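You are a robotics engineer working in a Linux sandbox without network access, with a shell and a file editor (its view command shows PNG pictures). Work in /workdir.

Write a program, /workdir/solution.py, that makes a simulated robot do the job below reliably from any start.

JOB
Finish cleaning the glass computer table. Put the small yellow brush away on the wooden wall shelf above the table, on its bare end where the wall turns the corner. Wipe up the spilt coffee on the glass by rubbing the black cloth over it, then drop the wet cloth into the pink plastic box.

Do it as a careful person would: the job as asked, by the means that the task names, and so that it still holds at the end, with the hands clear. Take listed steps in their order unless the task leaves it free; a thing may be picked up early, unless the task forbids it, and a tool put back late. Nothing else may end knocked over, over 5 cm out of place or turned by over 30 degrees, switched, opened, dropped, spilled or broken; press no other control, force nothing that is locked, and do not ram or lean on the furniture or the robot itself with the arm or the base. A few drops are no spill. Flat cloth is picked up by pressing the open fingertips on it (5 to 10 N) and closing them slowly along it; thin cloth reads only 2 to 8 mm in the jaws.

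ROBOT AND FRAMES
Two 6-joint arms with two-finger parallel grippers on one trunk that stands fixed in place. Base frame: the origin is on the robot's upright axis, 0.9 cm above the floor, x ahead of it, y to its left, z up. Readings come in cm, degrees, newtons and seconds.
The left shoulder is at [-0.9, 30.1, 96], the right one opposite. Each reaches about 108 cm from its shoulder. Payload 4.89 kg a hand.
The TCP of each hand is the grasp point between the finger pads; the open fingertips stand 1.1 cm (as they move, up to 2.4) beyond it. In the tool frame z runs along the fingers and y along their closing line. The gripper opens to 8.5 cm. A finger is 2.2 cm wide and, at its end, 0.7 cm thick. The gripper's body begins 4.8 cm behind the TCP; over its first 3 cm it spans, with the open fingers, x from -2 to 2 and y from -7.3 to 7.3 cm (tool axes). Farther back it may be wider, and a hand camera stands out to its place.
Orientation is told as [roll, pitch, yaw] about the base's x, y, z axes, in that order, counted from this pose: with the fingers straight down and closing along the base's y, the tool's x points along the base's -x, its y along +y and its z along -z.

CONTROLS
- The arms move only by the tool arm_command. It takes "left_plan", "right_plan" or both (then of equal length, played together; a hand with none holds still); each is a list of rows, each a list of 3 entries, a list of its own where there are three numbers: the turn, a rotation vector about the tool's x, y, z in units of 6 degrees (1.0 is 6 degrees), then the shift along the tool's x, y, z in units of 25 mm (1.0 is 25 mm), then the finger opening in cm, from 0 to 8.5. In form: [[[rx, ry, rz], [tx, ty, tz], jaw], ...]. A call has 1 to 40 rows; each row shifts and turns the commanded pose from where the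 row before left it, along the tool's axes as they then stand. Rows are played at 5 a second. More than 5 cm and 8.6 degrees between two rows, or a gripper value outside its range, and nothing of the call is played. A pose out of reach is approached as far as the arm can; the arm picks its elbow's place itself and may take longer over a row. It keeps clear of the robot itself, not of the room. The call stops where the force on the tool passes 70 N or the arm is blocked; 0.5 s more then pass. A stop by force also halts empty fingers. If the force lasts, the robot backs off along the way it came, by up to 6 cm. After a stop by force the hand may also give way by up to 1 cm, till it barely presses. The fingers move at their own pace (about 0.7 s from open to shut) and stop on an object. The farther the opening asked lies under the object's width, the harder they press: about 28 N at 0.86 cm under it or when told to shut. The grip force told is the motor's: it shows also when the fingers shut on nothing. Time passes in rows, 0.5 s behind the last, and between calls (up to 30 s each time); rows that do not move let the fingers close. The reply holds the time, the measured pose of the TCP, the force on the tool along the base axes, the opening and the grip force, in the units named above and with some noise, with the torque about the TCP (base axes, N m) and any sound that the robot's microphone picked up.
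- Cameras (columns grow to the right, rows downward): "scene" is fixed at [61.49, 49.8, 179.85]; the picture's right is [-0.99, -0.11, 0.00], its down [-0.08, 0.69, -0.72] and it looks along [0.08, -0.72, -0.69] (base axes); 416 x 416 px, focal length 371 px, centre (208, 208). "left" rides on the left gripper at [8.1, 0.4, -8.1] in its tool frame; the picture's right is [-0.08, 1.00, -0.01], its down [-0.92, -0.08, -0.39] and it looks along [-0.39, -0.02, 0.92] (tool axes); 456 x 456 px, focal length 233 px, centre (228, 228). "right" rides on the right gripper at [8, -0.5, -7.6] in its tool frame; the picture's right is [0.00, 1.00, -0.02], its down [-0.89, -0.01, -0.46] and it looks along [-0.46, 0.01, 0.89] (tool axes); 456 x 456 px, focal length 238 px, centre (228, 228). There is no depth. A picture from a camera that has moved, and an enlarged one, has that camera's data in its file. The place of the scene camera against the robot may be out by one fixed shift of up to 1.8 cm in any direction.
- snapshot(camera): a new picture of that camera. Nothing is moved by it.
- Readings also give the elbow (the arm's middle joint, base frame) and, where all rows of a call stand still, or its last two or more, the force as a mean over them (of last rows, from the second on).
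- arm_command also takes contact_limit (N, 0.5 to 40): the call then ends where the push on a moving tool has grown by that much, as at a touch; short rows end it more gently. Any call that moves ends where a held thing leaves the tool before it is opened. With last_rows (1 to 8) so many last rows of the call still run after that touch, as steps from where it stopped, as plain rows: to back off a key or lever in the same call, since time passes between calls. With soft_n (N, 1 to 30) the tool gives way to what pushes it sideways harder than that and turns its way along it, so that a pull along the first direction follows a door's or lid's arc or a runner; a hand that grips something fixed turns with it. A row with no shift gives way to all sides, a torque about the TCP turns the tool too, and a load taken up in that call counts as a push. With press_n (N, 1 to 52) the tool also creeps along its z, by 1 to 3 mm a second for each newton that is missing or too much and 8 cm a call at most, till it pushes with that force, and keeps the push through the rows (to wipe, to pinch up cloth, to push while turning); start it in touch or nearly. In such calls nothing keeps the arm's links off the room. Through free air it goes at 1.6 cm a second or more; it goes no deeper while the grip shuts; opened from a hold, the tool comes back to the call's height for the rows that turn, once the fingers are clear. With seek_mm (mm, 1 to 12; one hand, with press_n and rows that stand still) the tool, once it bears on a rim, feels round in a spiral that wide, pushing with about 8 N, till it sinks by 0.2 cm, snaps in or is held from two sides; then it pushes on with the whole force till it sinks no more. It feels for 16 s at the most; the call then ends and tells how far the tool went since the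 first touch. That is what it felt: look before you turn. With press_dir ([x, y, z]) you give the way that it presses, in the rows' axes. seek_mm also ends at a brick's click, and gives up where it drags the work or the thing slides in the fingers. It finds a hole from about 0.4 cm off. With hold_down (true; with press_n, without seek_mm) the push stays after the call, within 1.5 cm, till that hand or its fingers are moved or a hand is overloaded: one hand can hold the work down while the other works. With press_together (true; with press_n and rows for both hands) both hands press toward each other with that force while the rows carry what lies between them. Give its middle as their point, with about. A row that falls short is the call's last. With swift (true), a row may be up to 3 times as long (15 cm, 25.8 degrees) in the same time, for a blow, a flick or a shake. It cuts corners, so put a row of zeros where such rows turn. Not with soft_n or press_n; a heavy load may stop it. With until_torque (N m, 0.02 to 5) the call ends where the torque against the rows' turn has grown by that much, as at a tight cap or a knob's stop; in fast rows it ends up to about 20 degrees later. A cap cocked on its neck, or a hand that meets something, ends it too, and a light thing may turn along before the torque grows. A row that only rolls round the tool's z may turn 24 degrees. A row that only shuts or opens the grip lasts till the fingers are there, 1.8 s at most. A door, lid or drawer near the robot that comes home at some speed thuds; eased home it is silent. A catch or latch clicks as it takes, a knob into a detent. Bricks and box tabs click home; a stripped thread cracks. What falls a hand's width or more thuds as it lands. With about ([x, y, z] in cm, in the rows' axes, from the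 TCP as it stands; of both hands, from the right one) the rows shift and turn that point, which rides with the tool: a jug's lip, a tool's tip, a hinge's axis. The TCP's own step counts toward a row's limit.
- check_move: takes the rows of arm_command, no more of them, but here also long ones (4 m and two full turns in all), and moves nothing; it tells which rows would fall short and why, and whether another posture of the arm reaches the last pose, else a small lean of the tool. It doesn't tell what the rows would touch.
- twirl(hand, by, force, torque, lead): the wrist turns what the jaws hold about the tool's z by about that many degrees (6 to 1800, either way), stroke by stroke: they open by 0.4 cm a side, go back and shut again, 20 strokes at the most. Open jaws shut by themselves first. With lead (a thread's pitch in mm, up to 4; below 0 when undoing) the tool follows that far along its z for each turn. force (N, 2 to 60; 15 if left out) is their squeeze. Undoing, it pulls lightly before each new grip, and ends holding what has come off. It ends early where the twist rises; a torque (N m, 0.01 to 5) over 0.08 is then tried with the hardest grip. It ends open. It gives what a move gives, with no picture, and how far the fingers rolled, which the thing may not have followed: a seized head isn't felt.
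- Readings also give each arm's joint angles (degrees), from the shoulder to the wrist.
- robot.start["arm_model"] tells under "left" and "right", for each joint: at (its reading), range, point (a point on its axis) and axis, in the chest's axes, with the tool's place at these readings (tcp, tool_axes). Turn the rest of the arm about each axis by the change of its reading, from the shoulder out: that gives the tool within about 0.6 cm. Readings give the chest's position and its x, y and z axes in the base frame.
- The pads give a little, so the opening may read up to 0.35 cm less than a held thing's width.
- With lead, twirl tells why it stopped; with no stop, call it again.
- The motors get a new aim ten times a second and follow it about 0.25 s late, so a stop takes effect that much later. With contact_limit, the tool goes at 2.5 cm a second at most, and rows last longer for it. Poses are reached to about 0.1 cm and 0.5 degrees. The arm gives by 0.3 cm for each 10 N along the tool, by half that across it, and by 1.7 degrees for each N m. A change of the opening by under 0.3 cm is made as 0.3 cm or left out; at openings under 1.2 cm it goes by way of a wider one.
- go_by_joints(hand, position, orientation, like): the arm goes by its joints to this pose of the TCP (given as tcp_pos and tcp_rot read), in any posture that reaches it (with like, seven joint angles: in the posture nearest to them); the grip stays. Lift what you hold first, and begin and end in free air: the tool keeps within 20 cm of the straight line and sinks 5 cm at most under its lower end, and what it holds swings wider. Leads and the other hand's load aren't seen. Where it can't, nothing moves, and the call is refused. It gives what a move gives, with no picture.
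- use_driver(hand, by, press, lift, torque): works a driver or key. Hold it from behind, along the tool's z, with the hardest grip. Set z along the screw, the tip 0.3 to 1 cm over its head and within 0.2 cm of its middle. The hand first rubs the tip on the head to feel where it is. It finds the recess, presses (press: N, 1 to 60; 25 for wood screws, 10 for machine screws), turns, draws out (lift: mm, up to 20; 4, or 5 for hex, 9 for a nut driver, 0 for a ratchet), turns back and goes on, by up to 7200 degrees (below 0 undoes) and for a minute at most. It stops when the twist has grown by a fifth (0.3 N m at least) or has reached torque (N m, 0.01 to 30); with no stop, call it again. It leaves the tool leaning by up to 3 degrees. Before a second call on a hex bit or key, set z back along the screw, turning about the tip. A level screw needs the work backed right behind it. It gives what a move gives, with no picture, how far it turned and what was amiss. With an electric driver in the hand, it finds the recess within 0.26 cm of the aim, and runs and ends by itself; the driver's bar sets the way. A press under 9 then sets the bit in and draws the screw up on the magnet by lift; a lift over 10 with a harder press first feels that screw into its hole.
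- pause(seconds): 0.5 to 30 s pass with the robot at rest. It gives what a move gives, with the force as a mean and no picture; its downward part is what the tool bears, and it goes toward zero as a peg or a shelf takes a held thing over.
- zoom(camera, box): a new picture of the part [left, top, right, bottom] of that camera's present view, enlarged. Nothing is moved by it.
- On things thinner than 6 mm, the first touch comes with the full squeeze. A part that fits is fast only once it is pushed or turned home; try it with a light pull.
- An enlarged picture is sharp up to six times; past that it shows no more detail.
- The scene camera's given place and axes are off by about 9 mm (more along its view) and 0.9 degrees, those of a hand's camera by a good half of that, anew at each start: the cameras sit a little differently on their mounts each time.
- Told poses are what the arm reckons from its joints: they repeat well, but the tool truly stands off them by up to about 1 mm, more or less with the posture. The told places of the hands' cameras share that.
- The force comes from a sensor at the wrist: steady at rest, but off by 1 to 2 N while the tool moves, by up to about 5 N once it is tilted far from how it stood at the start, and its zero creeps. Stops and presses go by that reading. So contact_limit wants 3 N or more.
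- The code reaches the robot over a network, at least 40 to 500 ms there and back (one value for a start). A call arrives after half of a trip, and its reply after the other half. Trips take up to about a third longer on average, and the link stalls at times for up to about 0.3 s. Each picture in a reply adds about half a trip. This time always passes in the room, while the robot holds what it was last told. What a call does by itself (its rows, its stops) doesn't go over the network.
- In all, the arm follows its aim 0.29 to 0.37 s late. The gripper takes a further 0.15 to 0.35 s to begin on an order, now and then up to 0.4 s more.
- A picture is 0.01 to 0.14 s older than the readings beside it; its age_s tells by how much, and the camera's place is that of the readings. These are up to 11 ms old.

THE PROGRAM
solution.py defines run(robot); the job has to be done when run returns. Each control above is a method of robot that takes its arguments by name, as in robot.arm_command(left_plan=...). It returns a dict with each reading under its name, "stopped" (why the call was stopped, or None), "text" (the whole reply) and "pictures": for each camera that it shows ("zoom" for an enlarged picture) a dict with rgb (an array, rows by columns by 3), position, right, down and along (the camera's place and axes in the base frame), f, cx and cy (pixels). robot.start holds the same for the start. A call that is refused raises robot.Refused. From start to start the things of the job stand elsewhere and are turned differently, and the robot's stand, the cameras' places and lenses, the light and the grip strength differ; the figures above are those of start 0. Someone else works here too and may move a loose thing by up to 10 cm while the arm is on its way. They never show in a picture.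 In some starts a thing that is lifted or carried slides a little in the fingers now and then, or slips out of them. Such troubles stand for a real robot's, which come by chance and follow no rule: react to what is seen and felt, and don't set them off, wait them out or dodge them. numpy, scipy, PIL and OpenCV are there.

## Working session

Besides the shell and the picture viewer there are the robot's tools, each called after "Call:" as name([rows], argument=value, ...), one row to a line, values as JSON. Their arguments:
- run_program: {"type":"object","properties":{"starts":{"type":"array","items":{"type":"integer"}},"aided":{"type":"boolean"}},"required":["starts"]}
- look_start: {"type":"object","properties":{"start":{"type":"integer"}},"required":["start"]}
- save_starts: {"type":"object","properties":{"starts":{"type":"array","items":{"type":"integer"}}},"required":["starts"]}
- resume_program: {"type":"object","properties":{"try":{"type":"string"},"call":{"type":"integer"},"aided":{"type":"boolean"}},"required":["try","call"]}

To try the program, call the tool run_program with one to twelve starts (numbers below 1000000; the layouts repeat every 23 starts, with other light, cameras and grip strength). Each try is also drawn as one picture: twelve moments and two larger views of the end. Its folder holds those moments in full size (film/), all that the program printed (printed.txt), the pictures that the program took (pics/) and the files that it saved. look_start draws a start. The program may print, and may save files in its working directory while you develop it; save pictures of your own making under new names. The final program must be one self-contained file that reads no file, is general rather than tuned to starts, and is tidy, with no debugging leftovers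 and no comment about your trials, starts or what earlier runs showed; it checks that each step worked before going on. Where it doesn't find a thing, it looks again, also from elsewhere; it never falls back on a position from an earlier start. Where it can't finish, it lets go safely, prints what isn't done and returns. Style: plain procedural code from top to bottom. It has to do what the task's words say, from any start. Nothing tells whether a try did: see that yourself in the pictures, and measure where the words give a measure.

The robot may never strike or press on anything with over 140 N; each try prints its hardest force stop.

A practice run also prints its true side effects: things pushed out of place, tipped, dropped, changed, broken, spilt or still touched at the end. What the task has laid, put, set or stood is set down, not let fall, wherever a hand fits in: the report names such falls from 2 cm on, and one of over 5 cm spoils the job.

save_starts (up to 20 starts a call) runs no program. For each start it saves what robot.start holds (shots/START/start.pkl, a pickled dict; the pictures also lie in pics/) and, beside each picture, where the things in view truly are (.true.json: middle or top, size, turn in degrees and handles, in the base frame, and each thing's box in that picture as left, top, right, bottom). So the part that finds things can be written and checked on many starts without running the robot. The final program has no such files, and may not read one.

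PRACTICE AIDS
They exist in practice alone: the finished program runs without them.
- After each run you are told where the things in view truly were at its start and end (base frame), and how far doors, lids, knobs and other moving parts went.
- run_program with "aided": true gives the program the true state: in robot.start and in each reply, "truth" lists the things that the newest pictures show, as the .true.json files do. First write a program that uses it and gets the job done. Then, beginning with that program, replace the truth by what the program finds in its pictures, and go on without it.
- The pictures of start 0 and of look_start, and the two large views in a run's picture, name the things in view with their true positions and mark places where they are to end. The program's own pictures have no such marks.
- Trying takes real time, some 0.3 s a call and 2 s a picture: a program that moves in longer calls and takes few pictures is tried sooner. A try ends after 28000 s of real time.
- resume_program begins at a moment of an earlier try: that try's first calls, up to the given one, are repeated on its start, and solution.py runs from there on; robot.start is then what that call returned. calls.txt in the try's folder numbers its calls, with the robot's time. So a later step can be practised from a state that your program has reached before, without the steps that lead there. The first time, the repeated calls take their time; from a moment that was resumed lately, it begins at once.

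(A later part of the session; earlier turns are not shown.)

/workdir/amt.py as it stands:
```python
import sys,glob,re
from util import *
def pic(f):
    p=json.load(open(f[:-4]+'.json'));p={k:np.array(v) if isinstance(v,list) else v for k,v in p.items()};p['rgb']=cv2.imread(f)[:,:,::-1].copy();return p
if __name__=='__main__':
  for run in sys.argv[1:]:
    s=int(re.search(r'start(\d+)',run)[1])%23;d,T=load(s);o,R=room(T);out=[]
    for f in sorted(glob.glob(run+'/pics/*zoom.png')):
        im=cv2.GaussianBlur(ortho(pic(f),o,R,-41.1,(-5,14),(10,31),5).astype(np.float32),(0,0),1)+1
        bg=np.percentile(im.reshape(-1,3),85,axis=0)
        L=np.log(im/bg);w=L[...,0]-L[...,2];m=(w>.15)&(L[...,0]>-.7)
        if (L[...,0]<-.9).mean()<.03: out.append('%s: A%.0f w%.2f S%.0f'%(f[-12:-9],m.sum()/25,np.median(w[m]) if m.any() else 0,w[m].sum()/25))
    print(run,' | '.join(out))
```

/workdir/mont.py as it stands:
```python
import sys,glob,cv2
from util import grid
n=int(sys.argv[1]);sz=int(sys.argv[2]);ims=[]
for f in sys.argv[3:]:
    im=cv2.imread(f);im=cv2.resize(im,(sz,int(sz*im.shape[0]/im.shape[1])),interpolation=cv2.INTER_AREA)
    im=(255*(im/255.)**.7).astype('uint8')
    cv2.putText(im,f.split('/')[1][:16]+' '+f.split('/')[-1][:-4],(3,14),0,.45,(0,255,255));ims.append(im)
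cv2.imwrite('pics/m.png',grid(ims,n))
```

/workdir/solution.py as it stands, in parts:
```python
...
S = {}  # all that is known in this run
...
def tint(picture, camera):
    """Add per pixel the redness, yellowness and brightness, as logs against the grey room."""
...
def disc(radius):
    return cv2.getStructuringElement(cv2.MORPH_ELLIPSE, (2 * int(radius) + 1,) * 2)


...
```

Call:
run_program(starts=[94,96,99,120,129,131,125,123,133,116])

```text
start 94: the program ran to its end; ended at 367 s after 126 calls; force stops 0; side effects: none; picture: runs/014_start94/film.png
truly, at the start (base frame, cm): small yellow brush middle [69.6, 2.0, 75.4], turned -72.0 degrees; wooden wall shelf top [78.6, -40.2, 115.9], turned -177.0 degrees; black cleaning cloth middle [84.4, -3.5, 74.9], its own corners [[90.7, 4.3, 75.0], [76.3, 2.3, 74.9], [77.6, -10.9, 75.1], [91.0, -10.9, 74.9]], 100% lying open; pink plastic box middle [103.9, 16.4, 80.4], turned -87.0 degrees
truly, at the end (base frame, cm): small yellow brush middle [76.3, -39.4, 116.5], turned -73.0 degrees; wooden wall shelf top [78.6, -40.2, 115.9], turned -177.0 degrees; black cleaning cloth middle [102.3, 15.8, 76.2], its own corners [[105.7, 16.9, 75.3], [99.3, 13.9, 75.3], [99.0, 17.0, 75.3], [102.6, 14.6, 75.3]], 28% lying open; pink plastic box middle [103.9, 16.4, 80.4], turned -87.0 degrees; orange bristles middle [77.7, -47.0, 116.5], turned to -0.1 degrees (shut 0.0, open 75.0); orange bristles middle [77.7, -47.0, 116.3], turned to 0.2 degrees (shut 0.0, open 75.0); orange bristles middle [78.0, -47.1, 116.7], turned to -0.3 degrees (shut 0.0, open 75.0); orange bristles middle [78.5, -47.0, 116.8], turned to -0.4 degrees (shut 0.0, open 75.0); orange bristles middle [78.9, -46.8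, 116.9], turned to -0.3 degrees (shut 0.0, open 75.0)
truly, parts that move: orange bristles turns from 0 (shut) to 75 (open) degrees: -0.3 at the start, -0.3 to -0.3 on the way, -0.3 at the end; orange bristles turns from 0 (shut) to 75 (open) degrees: -0.1 at the start, -0.1 to -0.1 on the way, -0.1 at the end; orange bristles turns from 0 (shut) to 75 (open) degrees: -0.4 at the start, -0.4 to -0.4 on the way, -0.4 at the end; orange bristles turns from 0 (shut) to 75 (open) degrees: -0.3 at the start, -0.3 to -0.3 on the way, -0.3 at the end; orange bristles turns from 0 (shut) to 75 (open) degrees: -0.1 at the start, -0.1 to -0.1 on the way, -0.1 at the end; right mouse button turns from 0 (shut) to 2 (open) degrees: -0 at the start, -0 to -0 on the way, -0 at the end; left mouse button turns from 0 (shut) to 2 (open) degrees: -0 at the start, -0 to -0 on the way, -0 at the end; mouse scroll wheel turns from 0 (shut) to 360 (open) degrees: 0 at the start, 0 to 0 on the way, 0 at the end
5 plan [7.3, 28.8, 75.5] [(inf, 'l'), (2.7, 'r')]
26 grip -0.49 0.21 1.23 -0.1
32 carried True None 1.23
37 laid -0.08
45 on shelf right [12.7, -12.1, 116.1]
63 cloth [0.1, 0.7] 200
82 pinch 0.2
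120 rub lS c7 l35 a60 74.6 [20, 11]
161 rub lS c5 l30 a63 45.6 [21, 15]
198 rub lR c4 l35 a98 31.2 [22, 17]
234 rub lR c2 l30 a100 33.2 [22, 18]
270 rub lR c2 l25 a101 27.4 [22, 18]
306 rub lR c2 l30 a102 7.1 [22, 19]
343 rub lR c3 l30 a103 0.0 
349 box [103.4, 16.4, 75.0, 5.3] [0.0, 0.5, 3.0]
357 drop 30.0 8.36 None
361 holds 0.14 3.48
361 inbox left [(np.float64(0.32), np.float64(0.05))]

start 96: the program ran to its end; ended at 310 s after 131 calls; force stops 0; side effects: none; picture: runs/014_start96/film.png
truly, at the start (base frame, cm): small yellow brush middle [87.6, 15.5, 74.7], turned 5.0 degrees; wooden wall shelf top [77.5, -30.6, 115.2], turned -174.0 degrees; black cleaning cloth middle [81.0, 6.4, 74.1], its own corners [[86.8, 14.6, 74.3], [72.6, 11.7, 74.1], [74.7, -1.4, 74.3], [88.0, -0.6, 74.1]], 100% lying open; pink plastic box middle [100.3, 27.3, 79.9], turned -84.0 degrees
truly, at the end (base frame, cm): small yellow brush middle [77.3, -33.0, 115.8], turned -54.0 degrees; wooden wall shelf top [77.5, -30.6, 115.2], turned -174.0 degrees; black cleaning cloth middle [98.7, 26.5, 75.9], its own corners [[101.5, 30.6, 74.6], [92.5, 28.4, 74.5], [97.0, 23.6, 74.5], [100.4, 25.3, 74.5]], 30% lying open; pink plastic box middle [100.3, 27.3, 79.9], turned -84.0 degrees
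truly, parts that move: orange bristles turns from 0 (shut) to 75 (open) degrees: -0.3 at the start, -0.3 to -0.1 on the way, -0.1 at the end; right mouse button turns from 0 (shut) to 2 (open) degrees: -0 at the start, -0 to -0 on the way, -0 at the end; left mouse button turns from 0 (shut) to 2 (open) degrees: -0 at the start, -0 to -0 on the way, -0 at the end; number pad enter key slides from 0 (shut) to 2 (open) mm: -0 at the start, -0 to -0 on the way, -0 at the end; number pad plus key slides from 0 (shut) to 2 (open) mm: -0 at the start, -0 to -0 on the way, -0 at the end; number pad point key slides from 0 (shut) to 2 (open) mm: -0 at the start, -0 to -0 on the way, -0 at the end; number pad three key slides from 0 (shut) to 2 (open) mm: -0 at the start, -0 to -0 on the way, -0 at the end; number pad minus key slides from 0 (shut) to 2 (open) mm: -0 at the start, -0 to -0 on the way, -0 at the end
4 plan [29.8, 31.7, 73.2] [(inf, 'l'), (6.0, 'r')]
20 grip 1.1 0.45 1.23 1.3
25 carried True None 1.23
28 laid 1.03
35 on shelf scene [15.3, -15.1, 115.5]
47 cloth [0.1, -0.2] 176
56 pinch 0.21
90 rub lS c2 l25 a90 96.5 [17, 10]
124 rub lS c2 l25 a85 52.6 [17, 13]
163 rub lR c1 l15 a82 33.9 [16, 13]
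195 rub lR c1 l15 a78 27.6 [16, 13]
227 rub lR c1 l15 a78 19.4 [16, 13]
259 rub lR c1 l15 a78 1.8 [16, 13]
291 rub lR c1 l15 a77 0.0 
296 box [100.3, 26.8, 74.3, 5.2] [0.5, 0.0, -1.0]
302 drop 20.0 8.82 None
306 holds 0.1 3.51
306 inbox left [(np.float64(0.25), np.float64(0.03))]

start 99: the program ran to its end; ended at 334 s after 129 calls; force stops 0; side effects: none; picture: runs/014_start99/film.png
truly, at the start (base frame, cm): small yellow brush middle [79.9, 3.9, 76.0], turned 57.0 degrees; wooden wall shelf top [71.2, -49.0, 116.5], turned 174.0 degrees; black cleaning cloth middle [82.4, -13.5, 75.4], its own corners [[89.7, -6.7, 75.6], [75.2, -6.5, 75.4], [74.6, -19.8, 75.6], [87.8, -21.8, 75.4]], 100% lying open; pink plastic box middle [104.6, 3.3, 80.7], turned -96.0 degrees
truly, at the end (base frame, cm): small yellow brush middle [70.2, -44.2, 117.1], turned -51.0 degrees; wooden wall shelf top [71.2, -49.0, 116.5], turned 174.0 degrees; black cleaning cloth middle [102.1, 3.0, 76.5], its own corners [[105.5, 1.1, 75.8], [98.0, 1.9, 76.3], [98.4, 1.1, 75.8], [105.5, 2.6, 75.8]], 22% lying open; pink plastic box middle [104.6, 3.3, 80.7], turned -96.0 degrees; orange bristles middle [74.4, -50.7, 117.1], turned to -0.1 degrees (shut 0.0, open 75.0); orange bristles middle [74.7, -50.6, 117.3], turned to -0.3 degrees (shut 0.0, open 75.0)
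truly, parts that move: orange bristles turns from 0 (shut) to 75 (open) degrees: -0.3 at the start, -0.3 to -0.3 on the way, -0.3 at the end; orange bristles turns from 0 (shut) to 75 (open) degrees: -0.4 at the start, -0.4 to -0.4 on the way, -0.4 at the end; orange bristles turns from 0 (shut) to 75 (open) degrees: -0.3 at the start, -0.3 to -0.3 on the way, -0.3 at the end; orange bristles turns from 0 (shut) to 75 (open) degrees: -0.1 at the start, -0.1 to -0.1 on the way, -0.1 at the end; orange bristles turns from 0 (shut) to 75 (open) degrees: 0.1 at the start, 0.1 to 0.1 on the way, 0.1 at the end; right mouse button turns from 0 (shut) to 2 (open) degrees: -0 at the start, -0 to -0 on the way, -0 at the end; left mouse button turns from 0 (shut) to 2 (open) degrees: -0 at the start, -0 to -0 on the way, -0 at the end; number pad enter key slides from 0 (shut) to 2 (open) mm: -0 at the start, -0 to -0 on the way, -0 at the end
4 plan [18.2, 40.6, 75.2] [(inf, 'l'), (1.8, 'r')]
22 grip 0.23 0.1 1.23 2.1
28 carried True None 1.23
31 laid 0.52
37 on shelf right [13.9, -8.4, 116.6]
52 cloth [-0.2, -0.1] 205
72 pinch 0.2
106 rub rS c4 l35 a90 115.5 [19, 12]
140 rub rS c4 l35 a88 49.3 [20, 16]
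182 rub rR c4 l30 a91 28.7 [17, 17]
216 rub rR c3 l30 a82 25.4 [17, 18]
249 rub rR c2 l30 a81 14.1 [17, 18]
282 rub rR c2 l30 a82 0.6 [18, 18]
315 rub rR c2 l30 a83 0.0 
319 box [104.9, 2.9, 75.4, 354.0] [-0.5, -1.0, -1.0]
326 drop 55.0 14.11 None
329 holds 0.0 3.53
329 inbox right [(np.float64(0.2), np.float64(0.16))]

start 120: the program ran to its end; ended at 326 s after 126 calls; force stops 0; side effects: none; picture: runs/014_start120/film.png
truly, at the start (base frame, cm): small yellow brush middle [57.8, -51.2, 75.9], turned -93.0 degrees; wooden wall shelf top [17.5, -84.3, 116.4], turned 128.0 degrees; black cleaning cloth middle [50.7, -67.7, 75.3], its own corners [[60.7, -68.3, 75.5], [50.8, -57.7, 75.4], [40.8, -66.5, 75.5], [48.6, -77.4, 75.3]], 100% lying open; pink plastic box middle [78.2, -72.1, 80.8], turned -142.0 degrees
truly, at the end (base frame, cm): small yellow brush middle [17.6, -84.2, 117.0], turned -95.0 degrees; wooden wall shelf top [17.5, -84.3, 116.4], turned 128.0 degrees; black cleaning cloth middle [77.9, -70.8, 77.2], its own corners [[76.4, -74.1, 75.8], [78.6, -66.0, 75.7], [77.9, -68.0, 75.7], [80.4, -72.8, 75.8]], 24% lying open; pink plastic box middle [78.2, -72.1, 80.8], turned -142.0 degrees
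truly, parts that move: orange bristles turns from 0 (shut) to 75 (open) degrees: -0.4 at the start, -0.4 to -0.4 on the way, -0.4 at the end; orange bristles turns from 0 (shut) to 75 (open) degrees: -0.3 at the start, -0.3 to -0.3 on the way, -0.3 at the end; orange bristles turns from 0 (shut) to 75 (open) degrees: -0.3 at the start, -0.3 to -0.3 on the way, -0.3 at the end; orange bristles turns from 0 (shut) to 75 (open) degrees: -0.1 at the start, -0.1 to -0.1 on the way, -0.1 at the end; right mouse button turns from 0 (shut) to 2 (open) degrees: -0 at the start, -0 to -0 on the way, -0 at the end; left mouse button turns from 0 (shut) to 2 (open) degrees: -0 at the start, -0 to -0 on the way, -0 at the end; orange bristles turns from 0 (shut) to 75 (open) degrees: -0.1 at the start, -0.1 to -0.1 on the way, -0.1 at the end; number pad enter key slides from 0 (shut) to 2 (open) mm: -0 at the start, -0 to -0 on the way, -0 at the end
7 plan [14.3, 38.1, 76.4] [(inf, 'l'), (0.8, 'r')]
22 grip -0.98 -0.05 1.23 0.3
28 carried True None 1.2
32 laid 0.23
38 on shelf right [13.4, -13.5, 116.4]
58 cloth [-0.7, 1.5] 177
66 pinch 0.2
100 rub rS c14 l50 a90 73.7 [18, 10]
130 rub rS c15 l50 a87 44.4 [18, 14]
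173 rub rR c9 l45 a85 24.9 [18, 14]
208 rub rR c7 l40 a87 16.1 [18, 13]
242 rub rR c7 l40 a85 1.4 [16, 3]
275 rub rR c9 l35 a80 0.5 [18, 13]
308 rub rR c7 l35 a87 0.0 
312 box [78.3, -71.8, 75.4, 308.9] [-0.5, 0.5, 1.0]
318 drop 0.0 8.63 None
322 holds 0.1 3.47
322 inbox right [(np.float64(0.3), np.float64(0.03))]

start 129: the program ran to its end; ended at 465 s after 169 calls; force stops 0; side effects: none; picture: runs/014_start129/film.png
truly, at the start (base frame, cm): small yellow brush middle [67.0, 1.3, 75.5], turned -81.0 degrees; wooden wall shelf top [70.3, -51.6, 116.0], turned 176.0 degrees; black cleaning cloth middle [80.4, -15.9, 74.9], its own corners [[87.6, -8.9, 75.1], [73.0, -9.1, 75.0], [72.8, -22.4, 75.1], [86.1, -24.0, 74.9]], 100% lying open; pink plastic box middle [102.1, 1.5, 80.0], turned -94.0 degrees
truly, at the end (base frame, cm): small yellow brush middle [67.0, 1.3, 75.5], turned -81.0 degrees; wooden wall shelf top [70.3, -51.6, 116.0], turned 176.0 degrees; black cleaning cloth middle [101.3, 1.2, 76.6], its own corners [[103.0, 2.5, 75.6], [94.9, 2.8, 75.4], [100.1, -0.7, 75.3], [104.4, -1.5, 75.3]], 28% lying open; pink plastic box middle [102.1, 1.5, 80.0], turned -94.0 degrees
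truly, parts that move: orange bristles turns from 0 (shut) to 75 (open) degrees: -0.4 at the start, -0.4 to -0.4 on the way, -0.4 at the end; orange bristles turns from 0 (shut) to 75 (open) degrees: -0.3 at the start, -0.3 to -0.3 on the way, -0.3 at the end; orange bristles turns from 0 (shut) to 75 (open) degrees: -0.3 at the start, -0.3 to -0.3 on the way, -0.3 at the end; orange bristles turns from 0 (shut) to 75 (open) degrees: -0.1 at the start, -0.1 to -0.1 on the way, -0.1 at the end; orange bristles turns from 0 (shut) to 75 (open) degrees: -0.1 at the start, -0.1 to -0.1 on the way, -0.1 at the end; right mouse button turns from 0 (shut) to 2 (open) degrees: -0 at the start, -0 to -0 on the way, -0 at the end; left mouse button turns from 0 (shut) to 2 (open) degrees: -0 at the start, -0 to -0 on the way, -0 at the end; number pad enter key slides from 0 (shut) to 2 (open) mm: -0 at the start, -0 to -0 on the way, -0 at the end
5 plan [7.2, 39.4, 75.7] [(inf, 'l'), (2.0, 'r')]
18 plan [7.2, 39.5, 75.7] [(inf, 'l'), (2.0, 'r')]
28 plan [7.1, 39.5, 75.7] [(inf, 'l'), (2.0, 'r')]
40 plan [7.2, 39.4, 75.7] [(inf, 'l'), (2.0, 'r')]
50 plan [7.2, 39.5, 75.7] [(inf, 'l'), (2.0, 'r')]
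60 plan [7.2, 39.4, 75.7] [(inf, 'l'), (2.0, 'r')]
70 plan [7.2, 39.5, 75.7] [(inf, 'l'), (2.0, 'r')]
79 plan [7.2, 39.4, 75.7] [(inf, 'l'), (2.0, 'r')]
Not done: the brush was not seen on the bare end of the shelf.
103 cloth [0.6, 0.0] 183
113 pinch 0.19
150 rub rS c4 l35 a90 100.7 [17, 13]
189 rub rS c3 l30 a81 43.8 [18, 16]
231 rub rR c3 l30 a85 33.1 [17, 16]
267 rub rR c3 l30 a83 33.0 [17, 16]
302 rub rR c3 l30 a83 28.2 [17, 16]
338 rub rR c3 l30 a84 19.8 [18, 16]
373 rub rR c3 l30 a86 8.8 [18, 16]
408 rub rR c3 l30 a87 0.5 [18, 16]
444 rub rR c3 l30 a87 0.0 
449 box [102.9, 1.6, 75.7, 359.2] [0.5, 0.0, 3.0]
456 drop 45.0 10.51 None
460 holds 0.0 3.48
460 inbox right [(np.float64(0.29), np.float64(0.06))]

start 131: the program ran to its end; ended at 352 s after 138 calls; force stops 0; side effects: none; picture: runs/014_start131/film.png
truly, at the start (base frame, cm): small yellow brush middle [59.6, -3.9, 76.2], turned -105.0 degrees; wooden wall shelf top [65.9, -47.4, 116.7], turned 173.0 degrees; black cleaning cloth middle [77.8, -12.2, 75.7], its own corners [[85.3, -5.6, 75.9], [70.8, -5.1, 75.7], [69.9, -18.4, 75.9], [83.0, -20.6, 75.7]], 100% lying open; pink plastic box middle [101.3, 3.6, 81.5], turned -97.0 degrees
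truly, at the end (base frame, cm): small yellow brush middle [65.0, -45.5, 117.3], turned -113.0 degrees; wooden wall shelf top [65.9, -47.4, 116.7], turned 173.0 degrees; black cleaning cloth middle [100.3, 4.0, 77.1], its own corners [[103.4, 0.4, 76.3], [96.7, 3.3, 76.1], [97.4, 5.0, 76.1], [104.7, 4.4, 76.5]], 23% lying open; pink plastic box middle [101.3, 3.6, 81.5], turned -97.0 degrees
truly, parts that move: orange bristles turns from 0 (shut) to 75 (open) degrees: -0.3 at the start, -0.4 to -0.3 on the way, -0.4 at the end; orange bristles turns from 0 (shut) to 75 (open) degrees: -0.4 at the start, -0.4 to -0.4 on the way, -0.4 at the end; orange bristles turns from 0 (shut) to 75 (open) degrees: -0.3 at the start, -0.3 to -0.3 on the way, -0.3 at the end; orange bristles turns from 0 (shut) to 75 (open) degrees: -0.1 at the start, -0.1 to -0.1 on the way, -0.1 at the end; right mouse button turns from 0 (shut) to 2 (open) degrees: -0 at the start, -0 to -0 on the way, -0 at the end; left mouse button turns from 0 (shut) to 2 (open) degrees: -0 at the start, -0 to -0 on the way, -0 at the end; orange bristles turns from 0 (shut) to 75 (open) degrees: -0.1 at the start, -0.1 to -0.1 on the way, -0.1 at the end; orange bristles turns from 0 (shut) to 75 (open) degrees: -0.2 at the start, -0.2 to -0.2 on the way, -0.2 at the end
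5 plan [3.5, 27.7, 75.0] [(inf, 'l'), (2.3, 'r')]
18 grip 0.73 0.25 1.25 -0.1
24 carried True None 1.25
27 laid 0.82
35 on shelf right [12.8, -13.3, 116.8]
48 cloth [-0.5, 0.0] 163
57 pinch 0.2
59 holds 0.52 0.2
90 rub lS c6 l30 a60 79.4 [19, 10]
125 rub lS c6 l25 a60 52.2 [20, 13]
166 rub lR c5 l25 a65 32.9 [20, 12]
199 rub lR c2 l25 a94 36.2 [20, 13]
232 rub lR c2 l25 a94 33.0 [20, 13]
265 rub lR c2 l25 a94 23.7 [20, 13]
298 rub lR c2 l25 a94 2.5 [19, 11]
332 rub lR c2 l30 a91 0.0 
337 box [103.0, 3.2, 75.7, 349.8] [1.5, 0.0, -5.0]
343 drop 40.0 12.0 None
347 holds 0.14 3.46
347 inbox left [(np.float64(0.28), np.float64(0.01))]

start 125: the program ran to its end; ended at 368 s after 132 calls; force stops 0; side effects: none; picture: runs/014_start125/film.png
truly, at the start (base frame, cm): small yellow brush middle [79.6, 14.0, 76.5], turned 19.0 degrees; wooden wall shelf top [77.2, -37.9, 117.0], turned -179.0 degrees; black cleaning cloth middle [83.9, -1.3, 76.0], its own corners [[90.4, 6.3, 76.2], [75.9, 4.7, 76.0], [76.9, -8.6, 76.2], [90.3, -8.9, 76.0]], 100% lying open; pink plastic box middle [104.9, 17.8, 81.8], turned -89.0 degrees
truly, at the end (base frame, cm): small yellow brush middle [76.2, -32.7, 117.6], turned -43.0 degrees; wooden wall shelf top [77.2, -37.9, 117.0], turned -179.0 degrees; black cleaning cloth middle [102.5, 18.1, 77.3], its own corners [[104.3, 17.7, 76.4], [99.1, 15.9, 76.4], [100.8, 15.6, 76.4], [106.1, 18.1, 76.4]], 18% lying open; pink plastic box middle [104.9, 17.8, 81.8], turned -89.0 degrees; orange bristles middle [81.3, -38.5, 117.9], turned to -0.2 degrees (shut 0.0, open 75.0)
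truly, parts that move: orange bristles turns from 0 (shut) to 75 (open) degrees: -0.3 at the start, -0.3 to -0.3 on the way, -0.3 at the end; orange bristles turns from 0 (shut) to 75 (open) degrees: -0.4 at the start, -0.4 to -0.4 on the way, -0.4 at the end; orange bristles turns from 0 (shut) to 75 (open) degrees: -0.3 at the start, -0.3 to -0.3 on the way, -0.3 at the end; orange bristles turns from 0 (shut) to 75 (open) degrees: -0.1 at the start, -0.1 to -0.1 on the way, -0.1 at the end; right mouse button turns from 0 (shut) to 2 (open) degrees: -0 at the start, -0 to -0 on the way, -0 at the end; left mouse button turns from 0 (shut) to 2 (open) degrees: -0 at the start, -0 to -0 on the way, -0 at the end; orange bristles turns from 0 (shut) to 75 (open) degrees: -0.1 at the start, -0.1 to -0.1 on the way, -0.1 at the end; mouse scroll wheel turns from 0 (shut) to 360 (open) degrees: 0 at the start, 0 to 0 on the way, 0 at the end
5 plan [17.9, 38.2, 76.8] [(inf, 'l'), (1.8, 'r')]
26 grip -0.68 0.23 1.23 -0.2
32 carried True None 1.23
36 laid 0.59
44 on shelf right [14.2, -8.4, 117.2]
60 cloth [0.3, -0.2] 191
78 pinch 0.24
115 rub lS c5 l35 a90 83.3 [19, 11]
162 rub lS c5 l35 a90 42.5 [18, 13]
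206 rub lR c1 l20 a85 33.1 [16, 12]
241 rub lR c1 l15 a77 33.6 [15, 12]
275 rub lR c1 l15 a75 24.4 [15, 12]
310 rub lR c1 l15 a74 11.3 [15, 12]
344 rub lR c1 l15 a74 0.0 
351 box [103.7, 18.2, 76.1, 5.5] [-1.0, -0.5, 3.0]
358 drop 30.0 9.0 None
363 holds 0.19 3.57
363 inbox left [(np.float64(0.19), np.float64(0.01))]

start 123: the program ran to its end; ended at 480 s after 164 calls; force stops 0; side effects: none; picture: runs/014_start123/film.png
truly, at the start (base frame, cm): small yellow brush middle [72.4, 16.6, 75.3], turned 129.0 degrees; wooden wall shelf top [72.0, -35.0, 115.7], turned 180.0 degrees; black cleaning cloth middle [79.7, 1.3, 74.7], its own corners [[86.3, 8.8, 74.9], [71.9, 7.6, 74.7], [72.5, -5.7, 74.9], [85.9, -6.4, 74.7]], 100% lying open; pink plastic box middle [101.2, 19.9, 80.4], turned -90.0 degrees
truly, at the end (base frame, cm): small yellow brush middle [72.4, 16.6, 75.3], turned 129.0 degrees; wooden wall shelf top [72.0, -35.0, 115.7], turned 180.0 degrees; black cleaning cloth middle [99.8, 19.3, 75.9], its own corners [[101.6, 21.1, 75.1], [98.5, 18.7, 75.1], [96.3, 19.3, 75.1], [104.1, 19.9, 75.1]], 22% lying open; pink plastic box middle [101.2, 19.9, 80.4], turned -90.0 degrees
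truly, parts that move: orange bristles turns from 0 (shut) to 75 (open) degrees: -0.3 at the start, -0.3 to -0.3 on the way, -0.3 at the end; orange bristles turns from 0 (shut) to 75 (open) degrees: -0.4 at the start, -0.4 to -0.4 on the way, -0.4 at the end; orange bristles turns from 0 (shut) to 75 (open) degrees: -0.3 at the start, -0.3 to -0.3 on the way, -0.3 at the end; orange bristles turns from 0 (shut) to 75 (open) degrees: -0.1 at the start, -0.1 to -0.1 on the way, -0.1 at the end; orange bristles turns from 0 (shut) to 75 (open) degrees: -0.1 at the start, -0.1 to -0.1 on the way, -0.1 at the end; right mouse button turns from 0 (shut) to 2 (open) degrees: -0 at the start, -0 to -0 on the way, -0 at the end; left mouse button turns from 0 (shut) to 2 (open) degrees: -0 at the start, -0 to -0 on the way, -0 at the end; number pad enter key slides from 0 (shut) to 2 (open) mm: -0 at the start, -0 to -0 on the way, -0 at the end
6 plan [13.8, 38.7, 73.7] [(inf, 'l'), (4.8, 'r')]
16 re-aim [72.4, 16.6, 73.7, 128.9]
24 re-aim [72.3, 16.9, 73.7, 128.5]
30 plan [13.8, 38.7, 73.7] [(inf, 'l'), (4.8, 'r')]
38 re-aim [72.4, 16.6, 73.7, 128.9]
46 re-aim [72.2, 17.0, 73.7, 128.6]
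54 plan [13.8, 38.7, 73.7] [(inf, 'l'), (4.8, 'r')]
60 re-aim [72.4, 16.6, 73.7, 128.9]
68 re-aim [72.3, 16.9, 73.7, 128.6]
74 plan [13.8, 38.7, 73.7] [(inf, 'l'), (4.8, 'r')]
81 re-aim [72.3, 16.6, 73.7, 128.8]
90 re-aim [72.3, 16.9, 73.7, 128.6]
96 plan [13.7, 38.7, 73.7] [(inf, 'l'), (4.8, 'r')]
103 re-aim [72.3, 16.6, 73.7, 128.8]
111 re-aim [72.3, 16.9, 73.7, 128.5]
118 plan [13.8, 38.7, 73.7] [(inf, 'l'), (4.8, 'r')]
124 re-aim [72.4, 16.6, 73.7, 129.0]
132 re-aim [72.2, 16.9, 73.7, 128.6]
138 plan [13.8, 38.7, 73.7] [(inf, 'l'), (4.8, 'r')]
146 re-aim [72.3, 16.6, 73.7, 129.0]
154 re-aim [72.3, 16.9, 73.7, 128.6]
161 plan [13.8, 38.7, 73.7] [(inf, 'l'), (4.8, 'r')]
167 re-aim [72.4, 16.6, 73.7, 128.9]
175 re-aim [72.3, 17.0, 73.7, 128.5]
Not done: the brush was not seen on the bare end of the shelf.
193 cloth [0.8, 0.0] 217
207 pinch 0.2
243 rub lS c2 l25 a90 100.2 [18, 11]
279 rub lS c1 l20 a88 36.6 [18, 14]
314 rub lR c1 l15 a88 26.9 [18, 14]
349 rub lR c1 l15 a86 19.8 [16, 13]
384 rub lR c1 l15 a80 11.8 [15, 13]
420 rub lR c1 l15 a75 2.2 [15, 14]
455 rub lR c1 l15 a74 0.0 
462 box [100.8, 19.2, 73.7, 0.4] [-0.5, -0.5, -1.0]
470 drop 25.0 8.75 None
474 holds 0.19 3.48
474 inbox left [(np.float64(0.2), np.float64(0.0))]

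start 133: the program ran to its end; ended at 246 s after 111 calls; force stops 0; side effects: none; picture: runs/014_start133/film.png
truly, at the start (base frame, cm): small yellow brush middle [76.5, 19.4, 76.2], turned -19.0 degrees; wooden wall shelf top [75.4, -28.6, 116.7], turned -173.0 degrees; black cleaning cloth middle [78.6, 8.4, 75.6], its own corners [[84.4, 16.6, 75.6], [70.1, 13.7, 75.6], [72.4, 0.6, 75.8], [85.7, 1.5, 75.6]], 100% lying open; pink plastic box middle [96.7, 29.6, 81.2], turned -83.0 degrees
truly, at the end (base frame, cm): small yellow brush middle [74.6, -26.2, 117.3], turned -53.0 degrees; wooden wall shelf top [75.4, -28.6, 116.7], turned -173.0 degrees; black cleaning cloth middle [96.1, 29.8, 76.9], its own corners [[99.1, 32.8, 76.0], [93.5, 28.6, 76.0], [92.5, 29.9, 76.1], [97.0, 28.0, 76.2]], 24% lying open; pink plastic box middle [96.7, 29.6, 81.2], turned -83.0 degrees; orange bristles middle [78.6, -32.8, 117.4], turned to -0.1 degrees (shut 0.0, open 75.0); orange bristles middle [79.0, -32.7, 117.5], turned to -0.3 degrees (shut 0.0, open 75.0)
truly, parts that move: orange bristles turns from 0 (shut) to 75 (open) degrees: -0.3 at the start, -0.3 to -0.3 on the way, -0.3 at the end; orange bristles turns from 0 (shut) to 75 (open) degrees: -0.3 at the start, -0.3 to -0.3 on the way, -0.3 at the end; orange bristles turns from 0 (shut) to 75 (open) degrees: -0.4 at the start, -0.4 to -0.4 on the way, -0.4 at the end; right mouse button turns from 0 (shut) to 2 (open) degrees: -0 at the start, -0 to -0 on the way, -0 at the end; left mouse button turns from 0 (shut) to 2 (open) degrees: -0 at the start, -0 to -0 on the way, -0 at the end; number pad enter key slides from 0 (shut) to 2 (open) mm: -0 at the start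, -0 to -0 on the way, -0 at the end; number pad point key slides from 0 (shut) to 2 (open) mm: -0 at the start, -0 to -0 on the way, -0 at the end; number pad plus key slides from 0 (shut) to 2 (open) mm: -0 at the start, -0 to -0 on the way, -0 at the end
4 plan [21.5, 34.4, 76.0] [(9.7, 'l'), (3.4, 'r')]
19 grip -0.24 0.37 1.23 -0.3
24 carried True None 1.23
27 laid 1.69
34 on shelf right [13.8, -11.4, 116.8]
45 cloth [0.2, 0.4] 189
54 pinch 0.21
87 rub lS c2 l25 a90 79.9 [18, 12]
122 rub lS c1 l20 a88 24.4 [18, 17]
162 rub lR c1 l15 a85 26.4 [18, 16]
194 rub lR c1 l15 a87 19.2 [18, 16]
226 rub lR c1 l15 a88 0.0 
231 box [97.4, 29.8, 75.8, 5.3] [0.0, 0.0, -2.0]
237 drop 15.0 8.63 None
241 holds 0.05 3.48
241 inbox left [(np.float64(0.17), np.float64(0.0))]

start 116: the program ran to its end; ended at 320 s after 129 calls; force stops 0; side effects: none; picture: runs/014_start116/film.png
truly, at the start (base frame, cm): small yellow brush middle [64.6, 18.5, 75.4], turned -60.0 degrees; wooden wall shelf top [75.6, -32.8, 115.9], turned -175.0 degrees; black cleaning cloth middle [79.8, 4.1, 74.9], its own corners [[85.8, 12.1, 75.0], [71.5, 9.6, 74.9], [73.4, -3.6, 75.1], [86.7, -3.0, 74.9]], 100% lying open; pink plastic box middle [98.6, 24.7, 79.9], turned -85.0 degrees
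truly, at the end (base frame, cm): small yellow brush middle [74.1, -30.9, 116.5], turned 111.0 degrees; wooden wall shelf top [75.6, -32.8, 115.9], turned -175.0 degrees; black cleaning cloth middle [97.7, 25.3, 76.3], its own corners [[98.8, 28.2, 75.2], [93.1, 25.1, 75.2], [96.1, 24.3, 75.2], [101.1, 23.6, 75.2]], 24% lying open; pink plastic box middle [98.6, 24.7, 79.9], turned -85.0 degrees; orange bristles middle [70.6, -24.0, 116.6], turned to -0.1 degrees (shut 0.0, open 75.0); orange bristles middle [70.6, -24.0, 116.4], turned to 0.1 degrees (shut 0.0, open 75.0); orange bristles middle [70.8, -23.8, 116.8], turned to -0.3 degrees (shut 0.0, open 75.0); orange bristles middle [71.3, -23.5, 116.8], turned to -0.4 degrees (shut 0.0, open 75.0)
truly, parts that move: orange bristles turns from 0 (shut) to 75 (open) degrees: -0.4 at the start, -0.4 to -0.4 on the way, -0.4 at the end; orange bristles turns from 0 (shut) to 75 (open) degrees: -0.3 at the start, -0.4 to -0.3 on the way, -0.4 at the end; orange bristles turns from 0 (shut) to 75 (open) degrees: -0.3 at the start, -0.3 to -0.3 on the way, -0.3 at the end; orange bristles turns from 0 (shut) to 75 (open) degrees: -0.1 at the start, -0.1 to -0.1 on the way, -0.1 at the end; orange bristles turns from 0 (shut) to 75 (open) degrees: -0.1 at the start, -0.1 to -0.1 on the way, -0.1 at the end; right mouse button turns from 0 (shut) to 2 (open) degrees: -0 at the start, -0 to -0 on the way, -0 at the end; left mouse button turns from 0 (shut) to 2 (open) degrees: -0 at the start, -0 to -0 on the way, -0 at the end; orange bristles turns from 0 (shut) to 75 (open) degrees: 0.1 at the start, 0.1 to 0.1 on the way, 0.1 at the end
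4 plan [9.8, 39.3, 74.5] [(inf, 'l'), (2.6, 'r')]
20 grip 0.48 0.25 1.25 0.0
28 carried True None 1.25
32 laid 0.81
39 on shelf right [12.5, -11.7, 116.5]
49 cloth [-0.8, 0.2] 208
66 pinch 0.17
99 rub lS c2 l25 a90 88.2 [18, 11]
133 rub lS c1 l20 a83 50.3 [19, 14]
173 rub lR c1 l15 a86 31.2 [18, 13]
205 rub lR c1 l15 a83 31.2 [18, 13]
237 rub lR c1 l15 a82 21.9 [18, 13]
269 rub lR c1 l15 a82 5.1 [18, 13]
301 rub lR c1 l15 a82 0.0 
305 box [98.7, 25.4, 75.0, 6.7] [-0.5, 0.0, 1.0]
312 drop 15.0 7.92 None
316 holds 0.1 3.48
316 inbox left [(np.float64(0.3), np.float64(0.04))]
```

```bash
cd /workdir; head -24 runs/014_start129/calls.txt | tail -16 | tr '\n' ';'; echo; ls runs/014_start129/pics | grep png | head -22 | tr '\n' ' '; echo; ls runs/014_start123/pics | grep png | head -22 | tr '\n' ' '; echo;  ls runs/014_start96/pics | grep png | head -22 | tr '\n' ' '
```

```text
9 7.0 s snapshot;10 7.3 s zoom;11 13.3 s arm_command;12 13.6 s snapshot;13 17.8 s arm_command;14 18.1 s snapshot;15 18.4 s zoom;16 23.2 s arm_command;17 23.4 s snapshot;18 28.5 s arm_command;19 28.7 s snapshot;20 29.1 s zoom;21 34.7 s arm_command;22 34.9 s snapshot;23 40.0 s arm_command;24 40.2 s snapshot;
000_left.png 000_right.png 000_scene.png 002_right.png 003_left.png 006_left.png 007_zoom.png 008_right.png 009_zoom.png 010_left.png 011_zoom.png 014_right.png 016_left.png 017_zoom.png 020_right.png 023_left.png 024_zoom.png 027_right.png 030_left.png 031_zoom.png 034_right.png 036_left.png 
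000_left.png 000_right.png 000_scene.png 002_right.png 003_left.png 006_left.png 007_zoom.png 008_right.png 009_zoom.png 010_left.png 011_zoom.png 014_right.png 017_right.png 020_left.png 021_zoom.png 024_right.png 027_right.png 030_left.png 031_zoom.png 034_right.png 037_right.png 040_left.png 
000_left.png 000_right.png 000_scene.png 002_right.png 003_left.png 005_left.png 006_zoom.png 007_right.png 008_zoom.png 009_left.png 010_zoom.png 014_right.png 020_right.png 023_right.png 029_right.png 030_zoom.png 032_scene.png 033_zoom.png 035_left.png 036_zoom.png 037_right.png 038_zoom.png 
```

```bash
cd /workdir && R=runs/014_start; python3 mont.py 4 400 ${R}129/pics/011_zoom.png ${R}129/pics/014_right.png ${R}123/pics/014_right.png ${R}123/pics/017_right.png ${R}96/pics/014_right.png ${R}96/pics/020_right.png ${R}96/pics/023_right.png ${R}96/pics/030_zoom.png
```

```text
(no output)
```

View /workdir/pics/m.png

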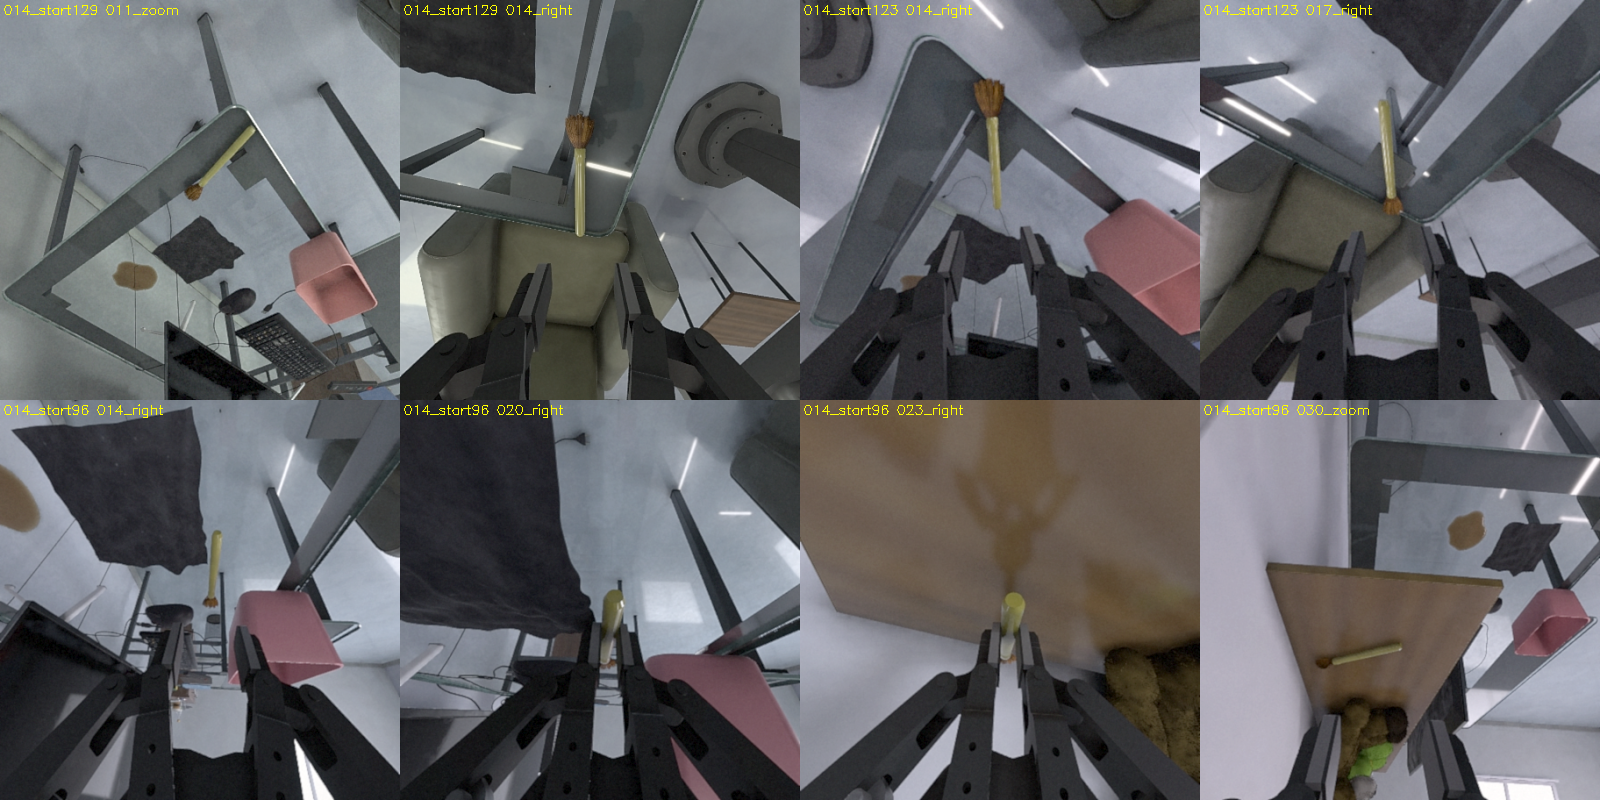

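```bash
cd /workdir && cat > t18.py <<'E'
import glob,sys
from amt import pic
from util import grid as G
import numpy as np
exec(open('solution.py').read())
ims=[]
for d,f,c in (('014_start129','014_right','right'),('014_start96','030_zoom','right'),('014_start123','017_right','right'),('014_start96','033_zoom','scene')):
    d='runs/%s/pics/'%d;S['grey']={}
    for k in('left','right','scene'):tint(pic(d+'000_%s.png'%k),k)
    v=tint(pic(d+f+'.png'),c);red,yellow,bright=v['tone'].transpose(2,0,1)
    m=(yellow + 0.25 * np.minimum(bright, 0) > 0.2) & (np.abs(red) < 0.5 * yellow)
    sc=(yellow-np.abs(red)+.4*bright).astype(np.float32)
    th=cv2.morphologyEx(sc,cv2.MORPH_TOPHAT,disc(1.3*v['f']/(25 if 'right' in f else 50 if c=='right' else 100)))
    for a in (m*1.,sc+.4,th*2): ims.append(cv2.resize(np.dstack([np.clip(a*255,0,255).astype('uint8')]*3),(300,300)))
cv2.imwrite('pics/m.png',G(ims,6))
E
python3 t18.py
```

```text
(no output)
```

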